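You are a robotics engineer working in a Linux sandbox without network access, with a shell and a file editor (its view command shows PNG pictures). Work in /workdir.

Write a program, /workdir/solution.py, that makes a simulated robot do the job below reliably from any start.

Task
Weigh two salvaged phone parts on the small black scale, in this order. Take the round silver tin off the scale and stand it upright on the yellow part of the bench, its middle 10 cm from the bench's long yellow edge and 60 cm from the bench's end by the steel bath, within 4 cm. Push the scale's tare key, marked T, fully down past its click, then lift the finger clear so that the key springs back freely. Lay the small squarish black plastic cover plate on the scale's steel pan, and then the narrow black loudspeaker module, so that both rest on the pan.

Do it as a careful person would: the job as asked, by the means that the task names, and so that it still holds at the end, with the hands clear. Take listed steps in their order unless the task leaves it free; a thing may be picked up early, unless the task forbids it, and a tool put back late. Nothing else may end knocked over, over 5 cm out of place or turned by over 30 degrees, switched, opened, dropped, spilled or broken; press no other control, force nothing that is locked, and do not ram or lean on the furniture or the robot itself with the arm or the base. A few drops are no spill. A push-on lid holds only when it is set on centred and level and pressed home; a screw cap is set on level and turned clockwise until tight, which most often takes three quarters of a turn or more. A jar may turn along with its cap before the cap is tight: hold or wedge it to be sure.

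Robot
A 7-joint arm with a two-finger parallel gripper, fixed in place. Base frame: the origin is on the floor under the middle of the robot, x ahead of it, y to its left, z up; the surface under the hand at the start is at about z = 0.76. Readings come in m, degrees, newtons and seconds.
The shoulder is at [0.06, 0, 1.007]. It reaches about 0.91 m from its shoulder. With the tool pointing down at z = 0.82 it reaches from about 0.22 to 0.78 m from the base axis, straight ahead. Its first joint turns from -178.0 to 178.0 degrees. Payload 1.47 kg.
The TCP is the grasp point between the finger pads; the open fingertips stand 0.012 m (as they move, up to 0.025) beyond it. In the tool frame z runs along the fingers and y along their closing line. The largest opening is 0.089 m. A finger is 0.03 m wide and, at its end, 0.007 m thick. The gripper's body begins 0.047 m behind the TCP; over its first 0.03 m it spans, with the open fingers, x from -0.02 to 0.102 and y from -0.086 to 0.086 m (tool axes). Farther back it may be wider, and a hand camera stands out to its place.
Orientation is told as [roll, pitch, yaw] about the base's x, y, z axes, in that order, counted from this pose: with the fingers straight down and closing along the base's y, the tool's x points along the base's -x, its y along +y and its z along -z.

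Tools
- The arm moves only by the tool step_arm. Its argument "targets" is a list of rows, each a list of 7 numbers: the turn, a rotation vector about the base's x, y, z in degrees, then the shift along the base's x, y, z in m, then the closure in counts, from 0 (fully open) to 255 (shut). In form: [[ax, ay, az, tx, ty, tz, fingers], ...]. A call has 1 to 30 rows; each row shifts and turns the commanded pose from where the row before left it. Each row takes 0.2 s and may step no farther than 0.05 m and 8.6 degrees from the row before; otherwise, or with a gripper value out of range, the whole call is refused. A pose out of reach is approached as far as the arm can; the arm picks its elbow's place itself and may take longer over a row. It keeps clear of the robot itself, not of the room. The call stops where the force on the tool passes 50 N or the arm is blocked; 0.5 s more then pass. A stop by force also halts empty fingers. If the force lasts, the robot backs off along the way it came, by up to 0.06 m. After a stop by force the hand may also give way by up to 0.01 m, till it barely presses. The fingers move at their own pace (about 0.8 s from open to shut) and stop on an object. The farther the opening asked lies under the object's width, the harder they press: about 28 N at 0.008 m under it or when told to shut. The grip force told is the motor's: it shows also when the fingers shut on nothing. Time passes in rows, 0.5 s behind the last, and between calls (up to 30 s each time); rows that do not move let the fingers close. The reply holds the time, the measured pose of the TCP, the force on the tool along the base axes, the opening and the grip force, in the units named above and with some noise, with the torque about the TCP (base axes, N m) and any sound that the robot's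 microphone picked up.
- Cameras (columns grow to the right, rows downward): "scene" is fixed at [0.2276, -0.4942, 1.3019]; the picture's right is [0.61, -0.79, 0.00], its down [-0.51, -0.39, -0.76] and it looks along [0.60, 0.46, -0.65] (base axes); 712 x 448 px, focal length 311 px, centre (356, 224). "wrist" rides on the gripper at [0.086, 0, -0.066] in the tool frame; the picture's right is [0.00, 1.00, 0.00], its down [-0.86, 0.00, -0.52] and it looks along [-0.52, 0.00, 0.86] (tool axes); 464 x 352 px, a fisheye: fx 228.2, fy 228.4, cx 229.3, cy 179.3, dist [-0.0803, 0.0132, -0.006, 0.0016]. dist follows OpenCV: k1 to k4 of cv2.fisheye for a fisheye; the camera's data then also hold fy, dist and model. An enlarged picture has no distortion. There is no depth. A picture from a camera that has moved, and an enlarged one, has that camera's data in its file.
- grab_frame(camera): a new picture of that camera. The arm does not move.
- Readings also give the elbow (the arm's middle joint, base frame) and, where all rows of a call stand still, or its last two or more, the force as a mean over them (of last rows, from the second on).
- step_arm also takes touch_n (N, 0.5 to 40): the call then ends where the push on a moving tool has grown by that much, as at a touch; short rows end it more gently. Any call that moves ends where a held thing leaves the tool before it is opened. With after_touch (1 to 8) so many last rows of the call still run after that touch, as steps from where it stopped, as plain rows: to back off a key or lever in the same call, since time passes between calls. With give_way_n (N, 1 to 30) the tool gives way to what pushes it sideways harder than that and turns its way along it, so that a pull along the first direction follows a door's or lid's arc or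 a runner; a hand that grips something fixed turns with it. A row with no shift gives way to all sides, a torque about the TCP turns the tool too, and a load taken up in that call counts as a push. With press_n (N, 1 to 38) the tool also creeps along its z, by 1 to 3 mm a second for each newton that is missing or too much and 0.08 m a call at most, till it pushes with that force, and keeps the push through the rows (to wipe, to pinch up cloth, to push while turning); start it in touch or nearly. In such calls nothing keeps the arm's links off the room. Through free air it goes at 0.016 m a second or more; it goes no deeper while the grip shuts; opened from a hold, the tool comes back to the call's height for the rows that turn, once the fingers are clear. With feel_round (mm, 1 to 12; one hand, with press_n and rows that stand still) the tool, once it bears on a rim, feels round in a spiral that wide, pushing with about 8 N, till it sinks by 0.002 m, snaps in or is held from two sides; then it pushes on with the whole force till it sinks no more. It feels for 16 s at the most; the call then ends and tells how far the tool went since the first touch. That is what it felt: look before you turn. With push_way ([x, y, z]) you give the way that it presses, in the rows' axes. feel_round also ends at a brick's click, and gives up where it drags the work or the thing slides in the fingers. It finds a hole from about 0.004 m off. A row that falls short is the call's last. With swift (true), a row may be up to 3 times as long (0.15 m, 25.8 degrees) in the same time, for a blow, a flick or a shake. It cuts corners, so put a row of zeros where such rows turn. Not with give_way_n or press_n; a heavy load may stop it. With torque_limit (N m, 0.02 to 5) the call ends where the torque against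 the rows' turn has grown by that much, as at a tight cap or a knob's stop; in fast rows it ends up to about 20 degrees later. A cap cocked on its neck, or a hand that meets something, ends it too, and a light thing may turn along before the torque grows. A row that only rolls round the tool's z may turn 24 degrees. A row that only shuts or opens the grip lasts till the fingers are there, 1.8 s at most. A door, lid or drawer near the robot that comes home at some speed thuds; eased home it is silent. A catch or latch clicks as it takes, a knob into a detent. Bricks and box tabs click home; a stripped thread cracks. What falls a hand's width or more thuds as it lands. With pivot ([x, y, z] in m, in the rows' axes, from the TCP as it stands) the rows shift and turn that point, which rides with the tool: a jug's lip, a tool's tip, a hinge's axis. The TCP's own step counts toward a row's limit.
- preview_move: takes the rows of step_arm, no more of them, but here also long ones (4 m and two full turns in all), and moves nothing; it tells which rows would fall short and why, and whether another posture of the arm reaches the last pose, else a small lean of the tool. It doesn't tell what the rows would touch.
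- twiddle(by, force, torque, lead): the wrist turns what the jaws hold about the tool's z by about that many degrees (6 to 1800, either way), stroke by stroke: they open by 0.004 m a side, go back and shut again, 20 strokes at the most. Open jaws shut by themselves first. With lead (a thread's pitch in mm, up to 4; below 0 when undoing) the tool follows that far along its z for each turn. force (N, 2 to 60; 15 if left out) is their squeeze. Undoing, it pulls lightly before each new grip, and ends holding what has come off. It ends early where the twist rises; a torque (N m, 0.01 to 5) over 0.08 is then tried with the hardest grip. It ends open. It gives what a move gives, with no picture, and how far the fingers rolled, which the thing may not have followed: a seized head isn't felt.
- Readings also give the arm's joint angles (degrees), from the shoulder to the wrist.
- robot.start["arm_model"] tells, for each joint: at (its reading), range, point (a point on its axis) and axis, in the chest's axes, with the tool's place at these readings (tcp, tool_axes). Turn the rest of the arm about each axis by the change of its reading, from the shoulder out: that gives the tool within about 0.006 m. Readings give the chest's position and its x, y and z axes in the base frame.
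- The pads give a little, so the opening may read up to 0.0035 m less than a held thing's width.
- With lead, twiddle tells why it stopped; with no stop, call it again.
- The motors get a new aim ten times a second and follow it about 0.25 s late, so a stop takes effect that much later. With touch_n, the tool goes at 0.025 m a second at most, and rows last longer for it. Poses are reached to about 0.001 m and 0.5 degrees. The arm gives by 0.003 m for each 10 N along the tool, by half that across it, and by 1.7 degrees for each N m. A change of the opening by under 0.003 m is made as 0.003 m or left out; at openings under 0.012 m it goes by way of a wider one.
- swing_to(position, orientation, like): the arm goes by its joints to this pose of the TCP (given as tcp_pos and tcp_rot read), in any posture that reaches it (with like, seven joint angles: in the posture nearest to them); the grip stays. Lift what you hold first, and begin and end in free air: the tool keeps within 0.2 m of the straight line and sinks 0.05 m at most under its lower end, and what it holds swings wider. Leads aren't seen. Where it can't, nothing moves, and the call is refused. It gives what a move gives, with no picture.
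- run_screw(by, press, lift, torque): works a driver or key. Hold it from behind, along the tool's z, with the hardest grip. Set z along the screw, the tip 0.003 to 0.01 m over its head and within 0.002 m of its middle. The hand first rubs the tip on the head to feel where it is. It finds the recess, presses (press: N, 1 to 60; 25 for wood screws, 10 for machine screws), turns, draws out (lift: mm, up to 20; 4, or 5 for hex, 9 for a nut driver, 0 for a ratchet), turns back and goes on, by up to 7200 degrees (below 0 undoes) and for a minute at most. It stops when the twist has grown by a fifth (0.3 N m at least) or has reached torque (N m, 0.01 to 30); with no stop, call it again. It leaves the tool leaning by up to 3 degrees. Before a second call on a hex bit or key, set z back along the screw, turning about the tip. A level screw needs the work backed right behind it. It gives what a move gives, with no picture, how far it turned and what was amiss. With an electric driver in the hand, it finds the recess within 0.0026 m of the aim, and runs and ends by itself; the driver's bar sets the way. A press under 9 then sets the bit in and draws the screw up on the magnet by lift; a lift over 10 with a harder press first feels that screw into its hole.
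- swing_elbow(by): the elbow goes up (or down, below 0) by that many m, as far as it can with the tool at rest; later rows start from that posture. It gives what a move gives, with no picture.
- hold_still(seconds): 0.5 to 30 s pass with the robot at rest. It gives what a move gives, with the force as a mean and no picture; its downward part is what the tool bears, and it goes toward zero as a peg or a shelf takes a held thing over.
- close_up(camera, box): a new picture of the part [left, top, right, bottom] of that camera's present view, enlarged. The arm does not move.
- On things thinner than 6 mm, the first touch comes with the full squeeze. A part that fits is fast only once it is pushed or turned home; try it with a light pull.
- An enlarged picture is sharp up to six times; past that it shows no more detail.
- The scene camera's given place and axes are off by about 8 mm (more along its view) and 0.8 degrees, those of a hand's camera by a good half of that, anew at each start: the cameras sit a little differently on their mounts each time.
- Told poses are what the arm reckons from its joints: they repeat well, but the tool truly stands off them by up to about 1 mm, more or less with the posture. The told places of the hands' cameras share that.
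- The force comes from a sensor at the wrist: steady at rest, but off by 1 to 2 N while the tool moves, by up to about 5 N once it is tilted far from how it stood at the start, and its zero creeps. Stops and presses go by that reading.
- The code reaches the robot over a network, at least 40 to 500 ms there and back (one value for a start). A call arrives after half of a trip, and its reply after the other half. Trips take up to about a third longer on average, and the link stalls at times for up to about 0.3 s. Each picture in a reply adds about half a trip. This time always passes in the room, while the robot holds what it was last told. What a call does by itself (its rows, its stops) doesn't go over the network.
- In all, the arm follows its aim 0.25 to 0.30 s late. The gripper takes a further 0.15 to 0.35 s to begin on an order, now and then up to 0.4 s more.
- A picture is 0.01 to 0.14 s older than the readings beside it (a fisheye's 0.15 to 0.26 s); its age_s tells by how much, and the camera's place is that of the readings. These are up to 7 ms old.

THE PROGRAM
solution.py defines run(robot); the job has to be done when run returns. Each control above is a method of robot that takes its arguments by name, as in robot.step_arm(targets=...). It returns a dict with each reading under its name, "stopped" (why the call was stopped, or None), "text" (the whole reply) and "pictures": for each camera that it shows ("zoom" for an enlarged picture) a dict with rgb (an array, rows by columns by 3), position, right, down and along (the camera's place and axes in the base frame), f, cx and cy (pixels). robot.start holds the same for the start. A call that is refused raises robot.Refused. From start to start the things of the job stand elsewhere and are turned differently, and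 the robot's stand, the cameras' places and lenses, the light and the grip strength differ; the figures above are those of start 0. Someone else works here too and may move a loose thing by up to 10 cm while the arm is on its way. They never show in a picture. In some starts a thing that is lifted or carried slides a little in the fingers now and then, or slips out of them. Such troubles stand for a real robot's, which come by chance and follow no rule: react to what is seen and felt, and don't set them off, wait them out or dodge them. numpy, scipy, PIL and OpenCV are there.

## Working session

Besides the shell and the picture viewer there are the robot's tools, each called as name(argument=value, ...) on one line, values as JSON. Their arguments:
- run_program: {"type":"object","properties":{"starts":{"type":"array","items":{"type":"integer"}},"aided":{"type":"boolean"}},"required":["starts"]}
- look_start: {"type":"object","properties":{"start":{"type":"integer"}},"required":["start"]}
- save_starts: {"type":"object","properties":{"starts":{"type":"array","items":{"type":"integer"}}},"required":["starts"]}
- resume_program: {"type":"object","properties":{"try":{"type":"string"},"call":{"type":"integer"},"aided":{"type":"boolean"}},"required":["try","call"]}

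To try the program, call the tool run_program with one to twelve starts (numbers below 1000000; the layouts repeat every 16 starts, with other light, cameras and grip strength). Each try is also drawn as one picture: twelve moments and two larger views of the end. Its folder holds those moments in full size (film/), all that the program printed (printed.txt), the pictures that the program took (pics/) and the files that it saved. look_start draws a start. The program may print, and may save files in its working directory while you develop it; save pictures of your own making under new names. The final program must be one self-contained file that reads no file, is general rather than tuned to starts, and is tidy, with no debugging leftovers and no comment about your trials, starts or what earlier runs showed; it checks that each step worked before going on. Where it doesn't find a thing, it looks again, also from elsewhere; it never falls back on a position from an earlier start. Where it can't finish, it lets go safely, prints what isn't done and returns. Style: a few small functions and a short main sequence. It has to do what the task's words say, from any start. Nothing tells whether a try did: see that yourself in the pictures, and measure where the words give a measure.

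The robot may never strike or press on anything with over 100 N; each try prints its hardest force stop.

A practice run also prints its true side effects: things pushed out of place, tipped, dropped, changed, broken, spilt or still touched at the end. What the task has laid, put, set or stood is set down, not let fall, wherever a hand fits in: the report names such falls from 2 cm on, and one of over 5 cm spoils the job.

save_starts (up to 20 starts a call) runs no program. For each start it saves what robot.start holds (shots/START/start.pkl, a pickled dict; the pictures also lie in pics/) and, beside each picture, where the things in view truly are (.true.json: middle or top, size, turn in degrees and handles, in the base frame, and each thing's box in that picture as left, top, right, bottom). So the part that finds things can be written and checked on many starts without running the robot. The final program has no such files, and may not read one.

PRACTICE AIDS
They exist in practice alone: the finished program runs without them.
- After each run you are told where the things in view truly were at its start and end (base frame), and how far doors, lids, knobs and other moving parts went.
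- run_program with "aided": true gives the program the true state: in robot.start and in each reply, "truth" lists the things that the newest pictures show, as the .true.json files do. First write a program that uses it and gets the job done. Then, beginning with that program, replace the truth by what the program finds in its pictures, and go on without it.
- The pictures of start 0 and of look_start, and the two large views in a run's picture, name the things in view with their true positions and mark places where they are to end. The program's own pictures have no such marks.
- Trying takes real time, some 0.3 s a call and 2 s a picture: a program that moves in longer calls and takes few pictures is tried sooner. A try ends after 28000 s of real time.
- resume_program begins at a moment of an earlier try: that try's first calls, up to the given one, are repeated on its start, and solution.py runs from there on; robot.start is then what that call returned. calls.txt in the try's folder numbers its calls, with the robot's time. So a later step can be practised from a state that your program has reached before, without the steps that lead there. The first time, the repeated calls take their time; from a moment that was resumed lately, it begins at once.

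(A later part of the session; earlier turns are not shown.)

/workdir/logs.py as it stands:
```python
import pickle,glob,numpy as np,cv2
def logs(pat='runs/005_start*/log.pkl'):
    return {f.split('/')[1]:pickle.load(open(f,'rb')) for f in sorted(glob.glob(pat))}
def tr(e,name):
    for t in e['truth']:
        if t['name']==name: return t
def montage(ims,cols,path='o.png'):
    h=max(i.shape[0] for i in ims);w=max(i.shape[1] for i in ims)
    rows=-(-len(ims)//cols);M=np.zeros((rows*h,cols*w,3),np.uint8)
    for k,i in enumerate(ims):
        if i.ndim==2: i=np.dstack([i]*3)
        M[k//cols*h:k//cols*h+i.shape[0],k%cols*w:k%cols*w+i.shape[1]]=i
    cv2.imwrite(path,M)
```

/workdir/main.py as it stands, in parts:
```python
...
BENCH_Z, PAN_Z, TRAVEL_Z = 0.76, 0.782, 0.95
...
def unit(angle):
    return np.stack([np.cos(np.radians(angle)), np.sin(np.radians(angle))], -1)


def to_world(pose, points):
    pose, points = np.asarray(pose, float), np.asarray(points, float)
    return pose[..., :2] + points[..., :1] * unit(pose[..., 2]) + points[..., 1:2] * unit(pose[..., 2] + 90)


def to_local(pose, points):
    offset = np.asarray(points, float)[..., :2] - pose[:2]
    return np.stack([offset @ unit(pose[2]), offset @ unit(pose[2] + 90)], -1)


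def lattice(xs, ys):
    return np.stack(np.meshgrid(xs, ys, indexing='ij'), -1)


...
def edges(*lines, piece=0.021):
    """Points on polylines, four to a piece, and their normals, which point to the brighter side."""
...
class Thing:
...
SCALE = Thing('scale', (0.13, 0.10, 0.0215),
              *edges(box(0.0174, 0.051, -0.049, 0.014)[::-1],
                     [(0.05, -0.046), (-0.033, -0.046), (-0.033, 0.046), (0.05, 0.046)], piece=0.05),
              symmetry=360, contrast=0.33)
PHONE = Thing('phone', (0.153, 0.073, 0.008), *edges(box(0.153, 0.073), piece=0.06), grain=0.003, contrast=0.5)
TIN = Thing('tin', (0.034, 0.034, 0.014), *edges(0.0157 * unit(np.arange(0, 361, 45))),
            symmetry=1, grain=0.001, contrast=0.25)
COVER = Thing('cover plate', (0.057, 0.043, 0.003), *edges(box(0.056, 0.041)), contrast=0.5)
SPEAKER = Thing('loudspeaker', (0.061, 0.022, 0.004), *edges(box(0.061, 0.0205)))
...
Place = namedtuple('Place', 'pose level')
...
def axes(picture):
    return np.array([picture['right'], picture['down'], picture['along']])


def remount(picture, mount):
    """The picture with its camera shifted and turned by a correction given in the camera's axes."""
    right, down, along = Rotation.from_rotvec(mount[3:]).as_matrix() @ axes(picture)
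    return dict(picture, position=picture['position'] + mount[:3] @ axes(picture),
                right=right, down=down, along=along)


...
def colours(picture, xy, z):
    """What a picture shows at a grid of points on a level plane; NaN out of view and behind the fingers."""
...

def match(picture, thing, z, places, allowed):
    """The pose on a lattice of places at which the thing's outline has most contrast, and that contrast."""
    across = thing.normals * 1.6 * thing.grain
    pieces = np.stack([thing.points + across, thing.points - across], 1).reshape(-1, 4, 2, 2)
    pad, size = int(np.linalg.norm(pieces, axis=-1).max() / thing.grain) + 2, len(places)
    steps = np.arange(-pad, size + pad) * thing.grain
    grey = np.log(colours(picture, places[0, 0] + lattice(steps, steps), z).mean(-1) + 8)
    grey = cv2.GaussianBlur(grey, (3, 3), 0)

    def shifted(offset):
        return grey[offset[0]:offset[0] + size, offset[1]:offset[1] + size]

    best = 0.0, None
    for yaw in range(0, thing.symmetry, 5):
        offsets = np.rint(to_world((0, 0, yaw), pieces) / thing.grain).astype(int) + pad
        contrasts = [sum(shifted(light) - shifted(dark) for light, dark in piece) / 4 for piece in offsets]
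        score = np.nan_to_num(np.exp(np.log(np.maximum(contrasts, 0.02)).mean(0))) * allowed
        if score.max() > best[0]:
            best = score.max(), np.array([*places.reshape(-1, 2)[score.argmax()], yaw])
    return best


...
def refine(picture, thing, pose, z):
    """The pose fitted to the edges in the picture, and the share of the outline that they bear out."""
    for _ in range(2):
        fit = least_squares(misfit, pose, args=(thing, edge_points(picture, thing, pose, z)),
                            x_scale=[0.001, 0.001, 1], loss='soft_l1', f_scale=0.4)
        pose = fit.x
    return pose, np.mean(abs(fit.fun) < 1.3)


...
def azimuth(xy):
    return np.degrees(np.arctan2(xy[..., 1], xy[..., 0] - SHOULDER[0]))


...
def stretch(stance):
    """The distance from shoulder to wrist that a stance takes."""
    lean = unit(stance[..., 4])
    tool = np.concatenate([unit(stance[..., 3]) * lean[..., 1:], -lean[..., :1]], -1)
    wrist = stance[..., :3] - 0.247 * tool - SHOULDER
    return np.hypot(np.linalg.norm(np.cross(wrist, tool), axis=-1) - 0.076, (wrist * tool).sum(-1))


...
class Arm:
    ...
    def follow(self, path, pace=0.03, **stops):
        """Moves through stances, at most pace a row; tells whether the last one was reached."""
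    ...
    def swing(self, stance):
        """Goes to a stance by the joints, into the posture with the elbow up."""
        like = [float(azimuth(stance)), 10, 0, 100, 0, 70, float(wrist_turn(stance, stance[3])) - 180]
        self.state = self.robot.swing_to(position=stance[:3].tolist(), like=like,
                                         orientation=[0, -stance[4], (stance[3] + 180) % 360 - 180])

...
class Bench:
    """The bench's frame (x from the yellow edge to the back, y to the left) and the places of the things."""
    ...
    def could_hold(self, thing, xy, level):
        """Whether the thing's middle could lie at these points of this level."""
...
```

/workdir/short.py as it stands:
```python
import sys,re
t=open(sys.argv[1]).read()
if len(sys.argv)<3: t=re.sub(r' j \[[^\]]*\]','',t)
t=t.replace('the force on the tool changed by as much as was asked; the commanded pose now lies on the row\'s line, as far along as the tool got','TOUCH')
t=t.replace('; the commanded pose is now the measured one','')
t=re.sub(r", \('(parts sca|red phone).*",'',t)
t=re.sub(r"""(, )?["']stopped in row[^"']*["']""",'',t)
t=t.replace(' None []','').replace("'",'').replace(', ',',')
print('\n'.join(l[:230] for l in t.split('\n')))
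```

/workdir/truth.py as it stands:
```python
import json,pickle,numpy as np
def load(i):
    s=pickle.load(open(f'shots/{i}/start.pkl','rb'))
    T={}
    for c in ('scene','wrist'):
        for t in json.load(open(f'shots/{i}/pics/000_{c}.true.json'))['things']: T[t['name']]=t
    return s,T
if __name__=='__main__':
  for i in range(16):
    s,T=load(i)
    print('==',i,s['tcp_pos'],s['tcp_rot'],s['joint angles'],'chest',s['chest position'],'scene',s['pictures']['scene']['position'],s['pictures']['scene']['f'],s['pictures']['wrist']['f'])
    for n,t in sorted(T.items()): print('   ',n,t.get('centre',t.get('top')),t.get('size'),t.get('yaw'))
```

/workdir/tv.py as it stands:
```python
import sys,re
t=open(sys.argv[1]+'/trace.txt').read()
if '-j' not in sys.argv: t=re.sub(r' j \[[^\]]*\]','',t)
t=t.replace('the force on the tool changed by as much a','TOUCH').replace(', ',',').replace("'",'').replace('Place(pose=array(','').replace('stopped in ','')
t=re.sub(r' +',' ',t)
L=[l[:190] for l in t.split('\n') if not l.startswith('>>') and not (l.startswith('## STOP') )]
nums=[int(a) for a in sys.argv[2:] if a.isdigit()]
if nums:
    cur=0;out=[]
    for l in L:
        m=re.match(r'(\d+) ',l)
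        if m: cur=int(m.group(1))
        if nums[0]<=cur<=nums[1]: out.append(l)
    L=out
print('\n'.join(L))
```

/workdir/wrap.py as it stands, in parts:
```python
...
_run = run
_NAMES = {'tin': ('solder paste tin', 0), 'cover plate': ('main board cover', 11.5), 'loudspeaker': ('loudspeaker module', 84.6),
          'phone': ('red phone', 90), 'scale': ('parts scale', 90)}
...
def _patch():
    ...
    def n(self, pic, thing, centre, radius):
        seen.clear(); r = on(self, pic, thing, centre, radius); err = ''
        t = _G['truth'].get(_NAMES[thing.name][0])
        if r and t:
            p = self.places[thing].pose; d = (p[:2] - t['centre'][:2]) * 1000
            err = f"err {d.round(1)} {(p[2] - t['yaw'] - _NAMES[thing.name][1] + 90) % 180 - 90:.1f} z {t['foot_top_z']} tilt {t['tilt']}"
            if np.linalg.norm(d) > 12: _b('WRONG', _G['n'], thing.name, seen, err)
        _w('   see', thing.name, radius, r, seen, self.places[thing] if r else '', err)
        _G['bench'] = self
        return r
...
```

```bash
cd /workdir; for s in 17 20 21 24 25 30; do echo == $s; grep -E "see tin|fit_mount|left_end" runs/008_start$s/trace.txt | grep -v '>>' | sed 's/Place(pose=array//; s/ z \[.*//' | cut -c1-110 | head -12; done; python tv.py runs/008_start25 112 121; grep -c . runs/008_start25/trace.txt; grep "plan lou" runs/008_start25/trace.txt
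cat > t5.py <<'E'
from logs import *
from main import *
ims=[]
for s in (17,20,21,24,25,30):
    l=pickle.load(open(f'runs/008_start{s}/log.pkl','rb')); k=0
    for e in l:
        t=tr(e,'solder paste tin')
        if not t or not e['mount'].any(): continue
        pic=remount(e['pic'],e['mount']); c=np.array(t['centre'][:2])
        if np.linalg.norm(pic['position'][:2]-c)>.15 or pic['position'][2]>1.04: continue
        g=c+lattice(*[np.arange(.03,-.03,-.0003)]*2)
        im=np.nan_to_num(colours(pic,g,t['foot_top_z'][1]))[...,::-1].astype('u1').copy()
        cv2.putText(im,f"{s}:{e['n']}",(2,14),0,.5,(0,0,255)); ims.append(im); k+=1
montage(ims[:42],7)
E
python t5.py
```

```text
== 17
fit_mount [-4.2  2.4 -6.3] [ 0.5 -0.8 -0.3] 0.28 n=4 cpu0.0
left_end (np.float32(0.20985934), np.float64(0.804)) cpu0.0
   see tin 0.15 True [0.14, 0.39, 'b1.00'] ([ 0.0744,  0.6813, 45.    ]), level=0.782) err [ 0.4 -0.7] -90.0
   see tin 0.15 True [0.15, 0.34, 'b1.00'] ([ 0.075 ,  0.6815, 45.    ]), level=0.782) err [ 1.  -0.5] -90.0
   see tin 0.015 True [0.45, 'b0.94'] ([ 0.0751,  0.6813, 45.    ]), level=0.782) err [ 1.1 -0.7] -90.0
   see tin 0.15 True [0.33, 'b1.00', 0.03] ([ 0.2247,  0.5113, 45.    ]), level=0.76) err [ 1.7 -0.7] -90.0
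== 20
fit_mount [-2.7  0.1 -6.4] [ 0.  -0.4 -0.2] 0.36 n=5 cpu0.0
left_end (np.float32(0.21527305), np.float64(0.852)) cpu0.0
   see tin 0.15 True [0.09, 0.28, 'b0.91'] ([0.4834, 0.4791, 0.    ]), level=0.782) err [-0.6 -0.9] -90.0
   see tin 0.15 True [0.07, 0.28, 'b0.94'] ([0.484, 0.479, 0.   ]), level=0.782) err [ 0. -1.] -90.0
   see tin 0.015 False [0.63, 'b0.75']  
   see tin 0.15 True [0.07, 0.28, 'b0.97'] ([0.4838, 0.4792, 0.    ]), level=0.782) err [-0.2 -0.8] -90.0
   see tin 0.015 False [0.67, 'b0.72']  
   see tin 0.15 True [0.07, 0.28, 'b0.88'] ([0.4837, 0.4792, 0.    ]), level=0.782) err [-0.3 -0.8] -90.0
   see tin 0.015 False [0.68, 'b0.72']  
   see tin 0.15 True [0.07, 0.28, 'b0.84'] ([0.484 , 0.4793, 0.    ]), level=0.782) err [-0.  -0.7] -90.0
   see tin 0.015 True [0.65, 'b0.78'] ([0.4839, 0.479 , 0.    ]), level=0.782) err [-0.1 -1. ] -90.0
   see tin 0.15 True [0.28, 'b0.94'] ([0.4695, 0.2512, 0.    ]), level=0.76) err [-0.5 -0.8] -90.0
== 21
fit_mount [-5.2 -2.9 -0.7] [ 0.5 -0.3 -0.3] 0.38 n=5 cpu0.0
left_end (np.float32(0.20934467), np.float64(0.804)) cpu0.0
   see tin 0.15 True [0.09, 0.3, 'b1.00'] ([ 0.1088,  0.718 , 45.    ]), level=0.782) err [-0.2  1. ] -90.0
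   see tin 0.15 True [0.09, 0.31, 'b1.00'] ([ 0.1091,  0.7178, 45.    ]), level=0.782) err [0.1 0.8] -90.0
   see tin 0.015 False [0.03]  
   see tin 0.15 False [0.09, 0.19]  
   see tin 0.15 True [0.09, 0.29, 'b1.00'] ([ 0.0797,  0.7222, 45.    ]), level=0.782) err [0.7 0.2] 86.0
   see tin 0.015 True [0.51, 'b0.97'] ([ 0.0791,  0.7229, 45.    ]), level=0.782) err [0.1 0.9] 86.0
   see tin 0.15 False [0.25, 0.03]  
   see tin 0.15 True [0.33, 'b1.00', 0.0] ([ 0.2535,  0.5413, 45.    ]), level=0.76) err [0.5 0.3] 87.0
== 24
fit_mount [-5.8 -1.1 -7.2] [ 0.5 -0.5  0.5] 0.29 n=5 cpu0.0
left_end (np.float32(0.21804291), np.float64(0.856)) cpu0.0
   see tin 0.15 False [0.11, 0.28, 'b0.53']  
   see tin 0.15 False [0.19, 0.05]  
   see tin 0.15 False [0.27, 'b0.75']  
   see tin 0.15 False [0.09]  
   see tin 0.15 False [0.07]  
   see tin 0.15 False [0.06]  
   see tin 0.15 False [0.09, 0.33, 'b0.66']  
   see tin 0.15 False [0.18, 0.0]  
   see tin 0.15 False [0.08]  
   see tin 0.15 False [0.09]  
== 25
fit_mount [ 0.4  4.7 -3. ] [ 0.4  0.2 -0.2] 0.33 n=5 cpu0.0
left_end (np.float32(0.21572357), np.float64(0.856)) cpu0.0
   see tin 0.15 False [0.21, 0.24]  
   see tin 0.15 False [0.08, 0.22]  
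   see tin 0.15 False [0.1]  
   see tin 0.15 False [0.08]  
   see tin 0.15 False [0.03]  
   see tin 0.15 False [0.03]  
   see tin 0.15 True [0.19, 0.46, 'b1.00'] ([0.4833, 0.48  , 0.    ]), level=0.782) err [-0.7  0. ] -90.0
   see tin 0.15 True [0.25, 'b0.62', 0.52, 'b0.97'] ([0.4834, 0.48  , 0.    ]), level=0.782) err [-0.6 -0. ] -
   see tin 0.015 False [0.03]  
   see tin 0.15 False [0.21, 0.22]  
== 30
fit_mount [ 4.8  0.9 -8. ] [ 0.1  0.2 -0.2] 0.31 n=5 cpu0.0
left_end (np.float32(0.21618909), np.float64(0.856)) cpu0.0
   see tin 0.15 False [0.07, 0.3, 'b0.56']  
   see tin 0.15 True [0.31, 'b0.84', 0.06] ([ 0.1014,  0.519 , 45.    ]), level=0.76) err [  63.4 -198. ] -90.
   see tin 0.15 True [0.26, 'b0.78', 0.16] ([ 0.0964,  0.5159, 45.    ]), level=0.76) err [  58.4 -201.1] -90.
   see tin 0.015 False [0.28, 'b0.69']  
   see tin 0.15 False [0.24, 0.16]  
   see tin 0.15 False [0.16, 0.19]  
   see tin 0.15 False [0.2, 0.26, 'b0.75']  
   see tin 0.15 False [0.07, 0.28, 'b0.56']  
   see tin 0.15 False [0.31, 'b0.72', 0.06]  
   see tin 0.15 False [0.06]  
112 step_ 4 194.5 [0.4703,0.5005,0.8456] [-0.1,0.5,0.0] F [-0.1,0.4,-0.4] o 0.0493 0.0 
113 step_ 5 196.3 [0.4702,0.5004,0.9506] [-0.1,0.5,0.0] F [-0.2,0.4,-0.2] o 0.0493 0.2 
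114 step_ 2 197.4 [0.4705,0.5014,0.9507] [0.1,-0.2,0.0] F [-0.3,0.3,-0.1] o 0.0887 0.0 
115 LOOK
 see scale 0.02 True [0.64,b1.00] [ 0.4695, 0.4812,-0.0468]),level=0.76) err [-0.5 1.2] -0.0 z [0.76,0.782] tilt 0
 see cover plate 0.15 True [0.16,0.72,b0.97] [0.4704,0.5016,0.2431]),level=0.782) err [0.4 0.6] 0.7 z [0.782,0.785] tilt 0
is_home cover plate True (np.float64(0.003986258087027711),np.float64(0.10280577678869804)) cpu0.0
116 step_ 5 199.6 [0.5566,0.4695,0.9498] [0.2,0.0,0.0] F [-0.3,0.5,-0.2] o 0.0887 0.1 
117 LOOK
 see scale 0.02 True [0.59,b1.00] [ 0.4694, 0.481 ,-0.185 ]),level=0.76) err [-0.6 1. ] -0.2 z [0.76,0.782] tilt 0
 see loudspeaker 0.15 True [1.02,b0.97,0.11] [ 0.5998, 0.5107,36.478 ]),level=0.76) err [-1.2 -0.3] -0.1 z [0.76,0.764] tilt 0
is_home loudspeaker False (np.float64(-0.10035379008962327),np.float64(0.06984668367297975)) cpu0.0
plan loudspeaker Grip(turn=180,slide=0.01586,lean=0,width=0.022,spare=0.012) spot [-0.01 -0.03] 180 cpu0.1
118 step_ 22 205.4 [0.554,0.4699,0.9496] [-0.3,0.0,-143.3] F [-0.4,0.4,-0.4] o 0.0887 0.1 
119 step_ 8 207.5 [0.5828,0.4974,0.8321] [0.1,0.3,-143.8] F [-0.3,0.3,-0.8] o 0.0519 0.1 [out of reach,approached as far as the arm can: row 7 (row 7: the arm is stretched; short by 0.01 m a
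## TEXT 119 [out of reach,approached as far as the arm can: row 7 (row 7: the arm is stretched; short by 0.01 m and 0.0 degrees)]
## pick lou 0 w22 l0 s16 
120 step_ 4 208.9 [0.5815,0.4966,0.8523] [0.1,0.4,-143.8] F [-0.5,0.5,-0.3] o 0.0519 0.1 [out of reach,approached as far as the arm can: row 3 (row 3: the arm is stretched; short by 0.011 m 
## TEXT 120 [out of reach,approached as far as the arm can: row 3 (row 3: the arm is stretched; short by 0.011 m and 0.0 degrees)]
121 step_ 5 210.7 [0.5562,0.4718,0.9504] [0.1,0.4,-143.8] F [-0.2,0.5,-0.1] o 0.0519 0.1 
322
plan loudspeaker Grip(turn=180, slide=0.01586, lean=0, width=0.022, spare=0.012) spot [-0.01 -0.03] 180 cpu0.1
plan loudspeaker Grip(turn=180, slide=0.01586, lean=0, width=0.022, spare=0.012) spot [-0.01 -0.03] 180 cpu0.1
plan loudspeaker Grip(turn=180, slide=0.01586, lean=0, width=0.022, spare=0.012) spot [ 0.008 -0.028] 180 cpu0.1
plan loudspeaker Grip(turn=180, slide=0.01586, lean=0, width=0.022, spare=0.012) spot [ 0.008 -0.028] 180 cpu0.1
plan loudspeaker Grip(turn=180, slide=0.01586, lean=0, width=0.022, spare=0.012) spot [-0.01 -0.03] 180 cpu0.1
plan loudspeaker Grip(turn=180, slide=0.01586, lean=0, width=0.022, spare=0.012) spot [ 0.008 -0.028] 180 cpu0.1
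```

View /workdir/o.png

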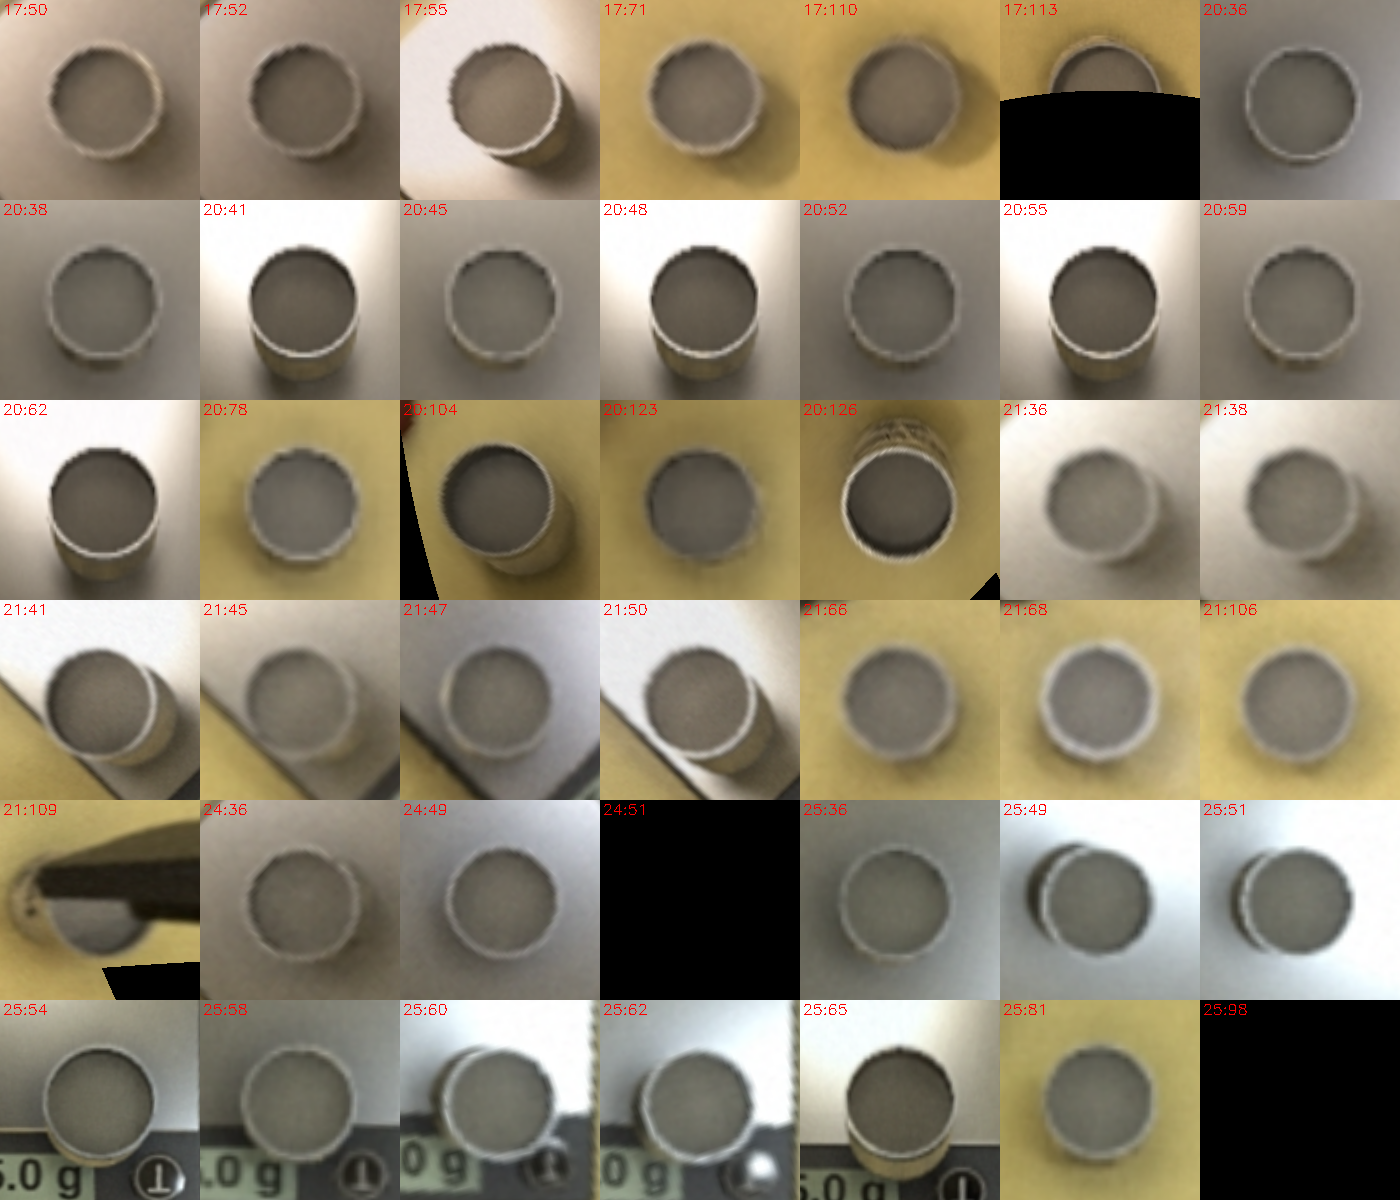

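```bash
cd /workdir && cat > data.py <<'E'
from logs import *
import main as M
def entries(pats=('runs/007*','runs/008*')):
    for pat in pats:
        for f in sorted(glob.glob(pat+'/log.pkl')):
            l=pickle.load(open(f,'rb')); known={}
            if not l or l[0]['truth'] is None: continue
            mount=l[-1]['mount']
            for e in l:
                for t in e['truth']: known.setdefault(t['name'],t)
            for e in l:
                for t in e['truth']: known[t['name']]=t
                yield f.split('/')[1]+':'+str(e['n']),M.remount(e['pic'],mount),dict(known)
def tcp_of(pic):
    a=M.axes(pic); z=.86*a[2]-.52*a[1]; x=-.52*a[2]-.86*a[1]
    return pic['position']-.086*x+.066*z
E
cat > t6.py <<'E'
from data import *
from main import *
np.set_printoptions(precision=2,suppress=True,linewidth=200)
def tin_score(pic,z,places,rim=.0165,inn=.0135,cap=.3,blur=True,g=.001):
    pad=int(.02/g); size=len(places); steps=np.arange(-pad,size+pad)*g
    grey=np.log(colours(pic,places[0,0]+lattice(steps,steps),z).mean(-1)+8)
    if blur: grey=cv2.GaussianBlur(grey,(3,3),0)
    def sh(o): o=np.rint(o/g).astype(int)+pad; return grey[o[0]:o[0]+size,o[1]:o[1]+size]
    C=[]
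    for a in range(0,360,30):
        C.append(sum(sh(rim*unit(a+d))-sh(inn*unit(a+d)) for d in (0,7.5,15,22.5))/4)
    C=np.maximum(C,.01)
    return np.nan_to_num(1/np.mean(1/C,0)), np.nan_to_num(np.exp(np.log(np.minimum(C,cap)).mean(0)))
def flat(pic,xy,z):
    c=colours(pic,xy+lattice(*[np.linspace(-.009,.009,7)]*2),z); g=np.log(c.mean(-1)+8); return g.std()
R=[]
for k,pic,T in entries():
    tcp=tcp_of(pic)
    if tcp[2]>.96: continue
    t=T.get('solder paste tin'); c=np.array(t['centre'][:2]); z=t['foot_top_z'][1]
    steps=np.arange(-.15,.15,.001); places=tcp[:2]+lattice(steps,steps); d=np.linalg.norm(places-c,axis=-1)
    sc=T['parts scale']; sp=np.array([*sc['centre'][:2],sc['yaw']+90]); u=to_local(sp,places)[...,0]+.1
    row=[]
    for S in tin_score(pic,z,places):
        near=np.linalg.norm(c-tcp[:2])<.07
        F=S*(d>.02)*(u>0)*(u<.335); fx=places.reshape(-1,2)[F.argmax()]
        row+=[(S*(d<.003)).max() if near and (S*(d<.003)).max()>0 else np.nan,F.max(),flat(pic,c,z) if near else np.nan,flat(pic,fx,z)]
    R.append((k,row,to_local(sp,fx)*1000))
A=np.array([r[1] for r in R]); print(len(A),np.isfinite(A[:,0]).sum())
np.set_printoptions(precision=3)
print(np.nanpercentile(A,[0,5,50,95,100],axis=0))
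for i in np.argsort(A[:,0])[:6]: print('low',R[i][0],A[i])
for i in np.argsort(-A[:,1])[:6]: print('false',R[i][0],A[i],R[i][2].round())
E
time python t6.py
```

```text
165 84
[[0.061 0.022 0.031 0.067 0.135 0.044 0.031 0.067]
 [0.163 0.038 0.037 0.156 0.175 0.064 0.037 0.102]
 [0.296 0.12  0.059 0.284 0.252 0.155 0.059 0.258]
 [0.491 0.156 0.093 0.44  0.3   0.18  0.093 0.402]
 [0.613 0.247 0.487 0.562 0.3   0.241 0.487 0.558]]
low 008_start21:109 [0.061 0.121 0.487 0.373 0.135 0.156 0.487 0.202]
low 008_start30:5 [0.124 0.105 0.031 0.393 0.143 0.153 0.031 0.317]
low 008_start30:66 [0.128 0.102 0.036 0.199 0.15  0.146 0.036 0.288]
low 008_start21:45 [0.129 0.115 0.051 0.299 0.158 0.152 0.051 0.268]
low 008_start30:49 [0.158 0.114 0.034 0.365 0.171 0.156 0.034 0.292]
low 008_start30:28 [0.192 0.167 0.049 0.332 0.195 0.176 0.049 0.332]
false 008_start17:113 [  nan 0.247   nan 0.345   nan 0.241   nan 0.345] [ 123. -407.]
false 008_start30:79 [0.27  0.214 0.061 0.305 0.243 0.215 0.061 0.305] [  60. -152.]
false 008_start30:18 [0.304 0.209 0.047 0.277 0.261 0.212 0.047 0.277] [  59. -151.]
false 007_start0:109 [  nan 0.205   nan 0.212   nan 0.211   nan 0.212] [ 1. 41.]
false 008_start24:49 [0.29  0.196 0.058 0.242 0.256 0.203 0.058 0.242] [  54. -151.]
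false 008_start20:123 [  nan 0.186   nan 0.243   nan 0.193   nan 0.243] [ 162. -171.]
real	0m3.033s
user	0m3.024s
sys	0m0.299s
```

```bash
cd /workdir && python - <<'E'
s=open('main.py').read()
s=s.replace("""TIN = Thing('tin', (0.034, 0.034, 0.014), *edges(0.0157 * unit(np.arange(0, 361, 45))),
            symmetry=1, grain=0.001, contrast=0.25)""","""TIN = Thing('tin', (0.034, 0.034, 0.014), *edges(0.0154 * unit(np.arange(0, 361, 30))),
            symmetry=1, grain=0.001, contrast=0.13)""")
s=s.replace("""    grey = cv2.GaussianBlur(grey, (3, 3), 0)

    def shifted""","""    grey = cv2.GaussianBlur(grey, (3, 3), 0)
    if thing is TIN:
        allowed = allowed & is_plain(np.nan_to_num(grey))[pad:-pad, pad:-pad]

    def shifted""")
s=s.replace("""def match(picture""","""def is_plain(grey, window=(19, 19)):
    \"\"\"Where a picture is as even as the paste in the tin.\"\"\"
    return cv2.blur(grey ** 2, window) - cv2.blur(grey, window) ** 2 < 0.11 ** 2


def match(picture""")
s=s.replace("np.mean(abs(fit.fun) < 1.3)","np.mean(abs(fit.fun) < max(1.3, 0.002 / thing.grain))")
open('main.py','w').write(s)
E
cat > t7.py <<'E'
import sys
from data import *
from main import *
np.set_printoptions(precision=2,suppress=True,linewidth=200)
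N={TIN:('solder paste tin',0),COVER:('main board cover',11.5),SPEAKER:('loudspeaker module',84.6),PHONE:('red phone',90),SCALE:('parts scale',90)}
def world(T):
    sc=T['parts scale']; sp=np.array([*sc['centre'][:2],sc['yaw']+90])
    b=Bench(np.array([*to_world(sp,(-.1,.37)),sp[2]]))
    for th,(n,off) in N.items():
        if n in T:
            t=T[n]; b.places[th]=Place(np.array([*t['centre'][:2],t['yaw']+off]),PAN_Z if t['foot_top_z'][0]>.775 else BENCH_Z)
    return b
if __name__=='__main__':
  th={'tin':TIN,'cover':COVER,'speaker':SPEAKER,'scale':SCALE}[sys.argv[1]]
  R=[]
  for k,pic,T in entries(sys.argv[2:]):
    tcp=tcp_of(pic); b=world(T)
    if tcp[2]>.96 or th not in b.places: continue
    pose,level=b.places[th]; c=pose[:2]
    row=[np.nan]*3
    if np.linalg.norm(c-tcp[:2])<.06:
        steps=np.arange(-.005,.005,th.grain); pl=c+lattice(steps,steps)
        s,p=match(pic,th,level+th.size[2],pl,np.ones(pl.shape[:2],bool))
        if p is not None:
            p,bo=refine(pic,th,p,level+th.size[2]); row=[s,bo,np.linalg.norm(p[:2]-c)*1000]
        else: row=[0,0,0]
    f=[0,0]; fp=np.zeros(2)
    if th is TIN or len(R)%3==0:
      steps=np.arange(-.15,.15,th.grain); pl=tcp[:2]+lattice(steps,steps)
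      for lv in (BENCH_Z,PAN_Z)[:1+(th is not SCALE)]:
        al=b.could_hold(th,pl,lv)&(np.linalg.norm(pl-c,axis=-1)>.03)
        if not al.any(): continue
        s,p=match(pic,th,lv+th.size[2],pl,al)
        if s>f[0]: f=[s,refine(pic,th,p,lv+th.size[2])[1]]; fp=to_local(b.frame,p)*1000
    R.append((k,row+f,fp.round()))
  A=np.array([r[1] for r in R]); print(len(A),np.isfinite(A[:,0]).sum())
  print(np.nanpercentile(A,[0,5,50,95,100],axis=0))
  for i in np.argsort(A[:,0])[:5]: print('low',R[i][0],A[i])
  for i in np.argsort(A[:,1])[:5]: print('lowb',R[i][0],A[i])
  for i in np.argsort(-A[:,3])[:7]: print('false',R[i][0],A[i],R[i][2])
E
time python t7.py tin 'runs/007*' 'runs/008*'
```

```text
165 83
[[0.   0.   0.   0.03 0.81]
 [0.19 1.   0.22 0.03 0.85]
 [0.36 1.   0.98 0.06 0.92]
 [0.65 1.   1.78 0.09 0.98]
 [0.74 1.   2.4  0.13 1.  ]]
low 008_start21:109 [0.   0.   0.   0.07 0.96]
low 008_start30:5 [0.16 1.   1.46 0.06 0.81]
low 008_start30:66 [0.18 1.   2.13 0.06 0.92]
low 008_start21:45 [0.19 1.   1.11 0.06 0.98]
low 008_start30:49 [0.19 1.   1.79 0.06 0.96]
lowb 008_start21:109 [0.   0.   0.   0.07 0.96]
lowb 008_start21:5 [0.31 1.   1.64 0.07 1.  ]
lowb 008_start21:66 [0.24 1.   1.24 0.04 0.92]
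lowb 008_start21:50 [0.53 1.   1.02 0.09 0.9 ]
lowb 008_start21:47 [0.3  1.   0.72 0.08 0.94]
false 008_start30:56 [ nan  nan  nan 0.13 0.88] [  82. -493.]
false 008_start17:55 [0.49 1.   1.24 0.11 0.9 ] [ 171. -436.]
false 007_start0:91 [ nan  nan  nan 0.11 0.92] [   0. -626.]
false 007_start0:36 [0.34 1.   0.63 0.11 0.92] [ 153. -216.]
false 008_start24:51 [ nan  nan  nan 0.1  0.83] [ 328. -567.]
false 008_start30:81 [ nan  nan  nan 0.1  0.88] [ 331. -567.]
false 007_start0:5 [0.32 1.   0.52 0.1  0.96] [ 154. -215.]
real	0m10.200s
user	0m9.862s
sys	0m0.723s
```

```bash
cd /workdir && python short.py runs/005_start9/printed.txt j | grep -B3 -A8 "LOOK pick loud" | cut -c1-220 | head -30; python - <<'E'
from truth import load
s,T=load(9); print(s['arm_model'])
E
cat > solution.py <<'E'
import numpy as np
from scipy.spatial.transform import Rotation
E
cat main.py > solution.py; cat >> solution.py <<'E'
def run(robot):
    arm=Arm(robot)
    arm.swing(np.array([.41,.28,1.05,10,0.]))
    def show(tag):
        s=arm.state; print(tag,s['tcp_pos'],s['tcp_rot'],[round(j) for j in s['joint angles']],[l[:110] for l in s['text'].split('\n') if 'reach' in l])
    global wrist_turn
    wrist_turn=lambda xy,yaw:(azimuth(xy)-yaw+60)%360-60
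    for turn in (20,10,3,-5,-15,-25):
        arm.follow(np.array([.52,.43,.93,43-turn,12.])); show(f'hi {turn}')
        st=np.array([.596,.506,.83,43-turn,12.]); arm.follow(st); show(f'lo {turn} {stretch(st):.3f}')
    arm.follow(np.array([.48,.46,.86,0,12.])); show('back')
E
```

```text
LOOK placed [(solder pa,[0.471,0.279,0.767],59.0,0),(main boar,[0.495,0.466,0.783],-14.0,0),(loudspeak,[0.601,0.511,0.762],132.0,0)
GO [0.601 0.511 0.87 ] 38.0 9 0.0887
   117.2 [0.6011,0.5121,0.8705] [0.0,-9.2,38.5] F [0.0,-0.2,0.1] o 0.0889 0.1 j [37.9,60.5,14.1,43.7,-14.3,67.8,-170.1]
LOOK pick loudspeaker module [(solder pa,[0.471,0.279,0.767],59.0,0),(main boar,[0.495,0.466,0.783],-14.0,0),(loudspeak,[0.601,0.511,0.762],132.0,0)
GO [0.5983 0.5089 0.7983] 38.0 8 0.033
   119.7 [0.5989,0.5079,0.7982] [-0.2,-8.0,37.9] F [0.1,-0.3,0.3] o 0.0333 0.1 j [37.3,63.9,13.8,49.2,-15.3,60.2,-168.5]
LOOK low loudspeaker module [(solder pa,[0.471,0.279,0.767],59.0,0),(main boar,[0.495,0.466,0.783],-14.0,0),(loudspeak,[0.601,0.511,0.762],132.0,0)
DZ -0.02 {touch_n: 2}
   124.1 [0.5987,0.5079,0.7867] [-0.2,-8.0,37.9] F [0.1,-0.2,0.6] o 0.0333 0.1 j [37.2,64.8,13.8,49.5,-15.5,59.1,-168.4] stopped in row 15: TOUCH []
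DZ 0.0004 {}
   125.3 [0.5987,0.5079,0.7867] [-0.2,-8.0,37.9] F [0.1,-0.3,0.3] o 0.0333 0.1 j [37.3,64.8,13.8,49.6,-15.5,59.1,-168.4]
JAWS 0.0010000000000000009
{'at': [41.77, -11.69, -0.79, 113.15, -0.17, 78.56, -138.95], 'range': [[-175.0, 175.0], [-116.0, 118.0], [-175.0, 175.0], [-3.0, 181.0], [-175.0, 175.0], [-95.0, 178.0], [-175.0, 175.0]], 'point': [[0.06, 0.0, 0.0], [0.06, 0.0, 0.0], [0.0157, -0.0396, 0.2869], [0.0545, -0.0059, 0.2976], [0.3195, 0.2244, 0.3055], [0.3195, 0.2244, 0.3055], [0.3768, 0.2743, 0.2085]], 'axis': [[0.0, 0.0, 1.0], [-0.6662, 0.7458, 0.0], [-0.1512, -0.135, 0.9792], [-0.656, 0.7547, 0.0028], [0.7393, 0.6434, -0.1986], [-0.6565, 0.7543, -0.0002], [0.0, -0.0003, -1.0]], 'slides': [False, False, False, False, False, False, False], 'tcp': [0.3768, 0.2743, 0.0587], 'tool_axes': [[-1.0, 0.0003, 0.0], [0.0003, 1.0, -0.0003], [0.0, -0.0003, -1.0]]}
```

run_program(starts=[25], aided=true)

```text
start 25: the program ran to its end; ended at 29 s after 14 calls; force stops 0; side effects: none; picture: runs/009_start25/film.png
truly, at the start (base frame, m): solder paste tin middle [0.484, 0.48, 0.789], turned 90.0 degrees; yellow bench top top [0.51, -0.3, 0.76], turned 90.0 degrees; tare key middle [0.421, 0.448, 0.781], slid to -0.0 (shut 0.0, open 0.002); main board cover middle [0.581, 0.057, 0.761], turned -65.0 degrees; scale pan top [0.484, 0.48, 0.782], turned 90.0 degrees; loudspeaker module middle [0.601, 0.511, 0.762], turned 132.0 degrees; red phone middle [0.57, 0.33, 0.764], turned 94.0 degrees; display panel middle [0.746, -0.131, 0.761], turned 91.0 degrees
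truly, at the end (base frame, m): solder paste tin middle [0.431, 0.496, 0.788], turned 66.0 degrees; tare key middle [0.421, 0.448, 0.781], slid to -0.0 (shut 0.0, open 0.002); main board cover middle [0.581, 0.057, 0.761], turned -65.0 degrees; scale pan top [0.484, 0.48, 0.782], turned 90.0 degrees; loudspeaker module middle [0.601, 0.511, 0.762], turned 132.0 degrees; parts scale middle [0.47, 0.48, 0.771], turned -90.0 degrees; red phone middle [0.57, 0.33, 0.764], turned 94.0 degrees; bath start key middle [0.421, 0.658, 0.792], slid to -0.0 (shut 0.0, open 0.002); ultrasonic bath middle [0.48, 0.71, 0.818], turned -90.0 degrees; ultrasonic bath cord middle [0.62, 0.72, 0.772]; ultrasonic bath plug middle [0.688, 0.72, 0.845], turned -90.0 degrees; heat pad cord middle [0.852, 0.353, 0.771]; battery charger cord middle [0.873, 0.498, 0.77]; soldering station cord middle [0.833, 0.643, 0.774]
truly, parts that move: tare key slides from 0 (shut) to 2 (open) mm: -0 at the start, -0 to -0 on the way, -0 at the end; bath start key slides from 0 (shut) to 2 (open) mm: -0 at the start, -0 to -0 on the way, -0 at the end
hi 20 [0.5209, 0.429, 0.9294] [0.0, -11.8, 23.0] [53, 25, -10, 94, 0, 50, -159] []
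lo 20 0.617 [0.5956, 0.5061, 0.8308] [0.1, -12.1, 22.9] [48, 55, -7, 60, 2, 54, -159] []
hi 10 [0.5197, 0.4297, 0.9291] [-0.3, -12.1, 33.0] [50, 24, -7, 95, 0, 49, -170] []
lo 10 0.614 [0.5964, 0.5062, 0.831] [0.4, -12.1, 32.9] [46, 55, -4, 61, 2, 53, -170] []
hi 3 [0.52, 0.4302, 0.9294] [-0.1, -12.1, 40.2] [41, 24, 2, 95, -2, 49, -176] []
lo 3 0.613 [0.5958, 0.5061, 0.8302] [0.1, -11.9, 39.7] [42, 55, 3, 61, -4, 53, -174] []
hi -5 [0.5195, 0.43, 0.9302] [-0.2, -11.8, 48.3] [18, 27, 30, 94, -16, 51, -176] []
lo -5 0.614 [0.5964, 0.506, 0.829] [0.1, -12.0, 47.8] [30, 57, 24, 60, -23, 55, -175] []
hi -15 [0.5198, 0.4298, 0.9307] [-0.1, -12.0, 58.0] [-2, 37, 57, 93, -34, 56, -175] []
lo -15 0.615 [0.5958, 0.5062, 0.8298] [0.0, -11.9, 58.0] [16, 69, 58, 57, -55, 65, -175] []
hi -25 [0.5197, 0.4305, 0.9309] [-0.2, -12.1, 68.2] [-11, 56, 80, 90, -57, 70, -175] []
lo -25 0.618 [0.5658, 0.4758, 0.8688] [0.2, -12.1, 67.9] [1, 87, 100, 71, -91, 88, -175] ['out of reach, approached as far as the arm can: row 4 (row 4: joint 7 at its end (1 is at the shoulder); short']
back [0.4802, 0.4604, 0.8598] [-0.1, -12.1, 0.0] [-1, 82, 96, 91, -94, 96, -91] []
```

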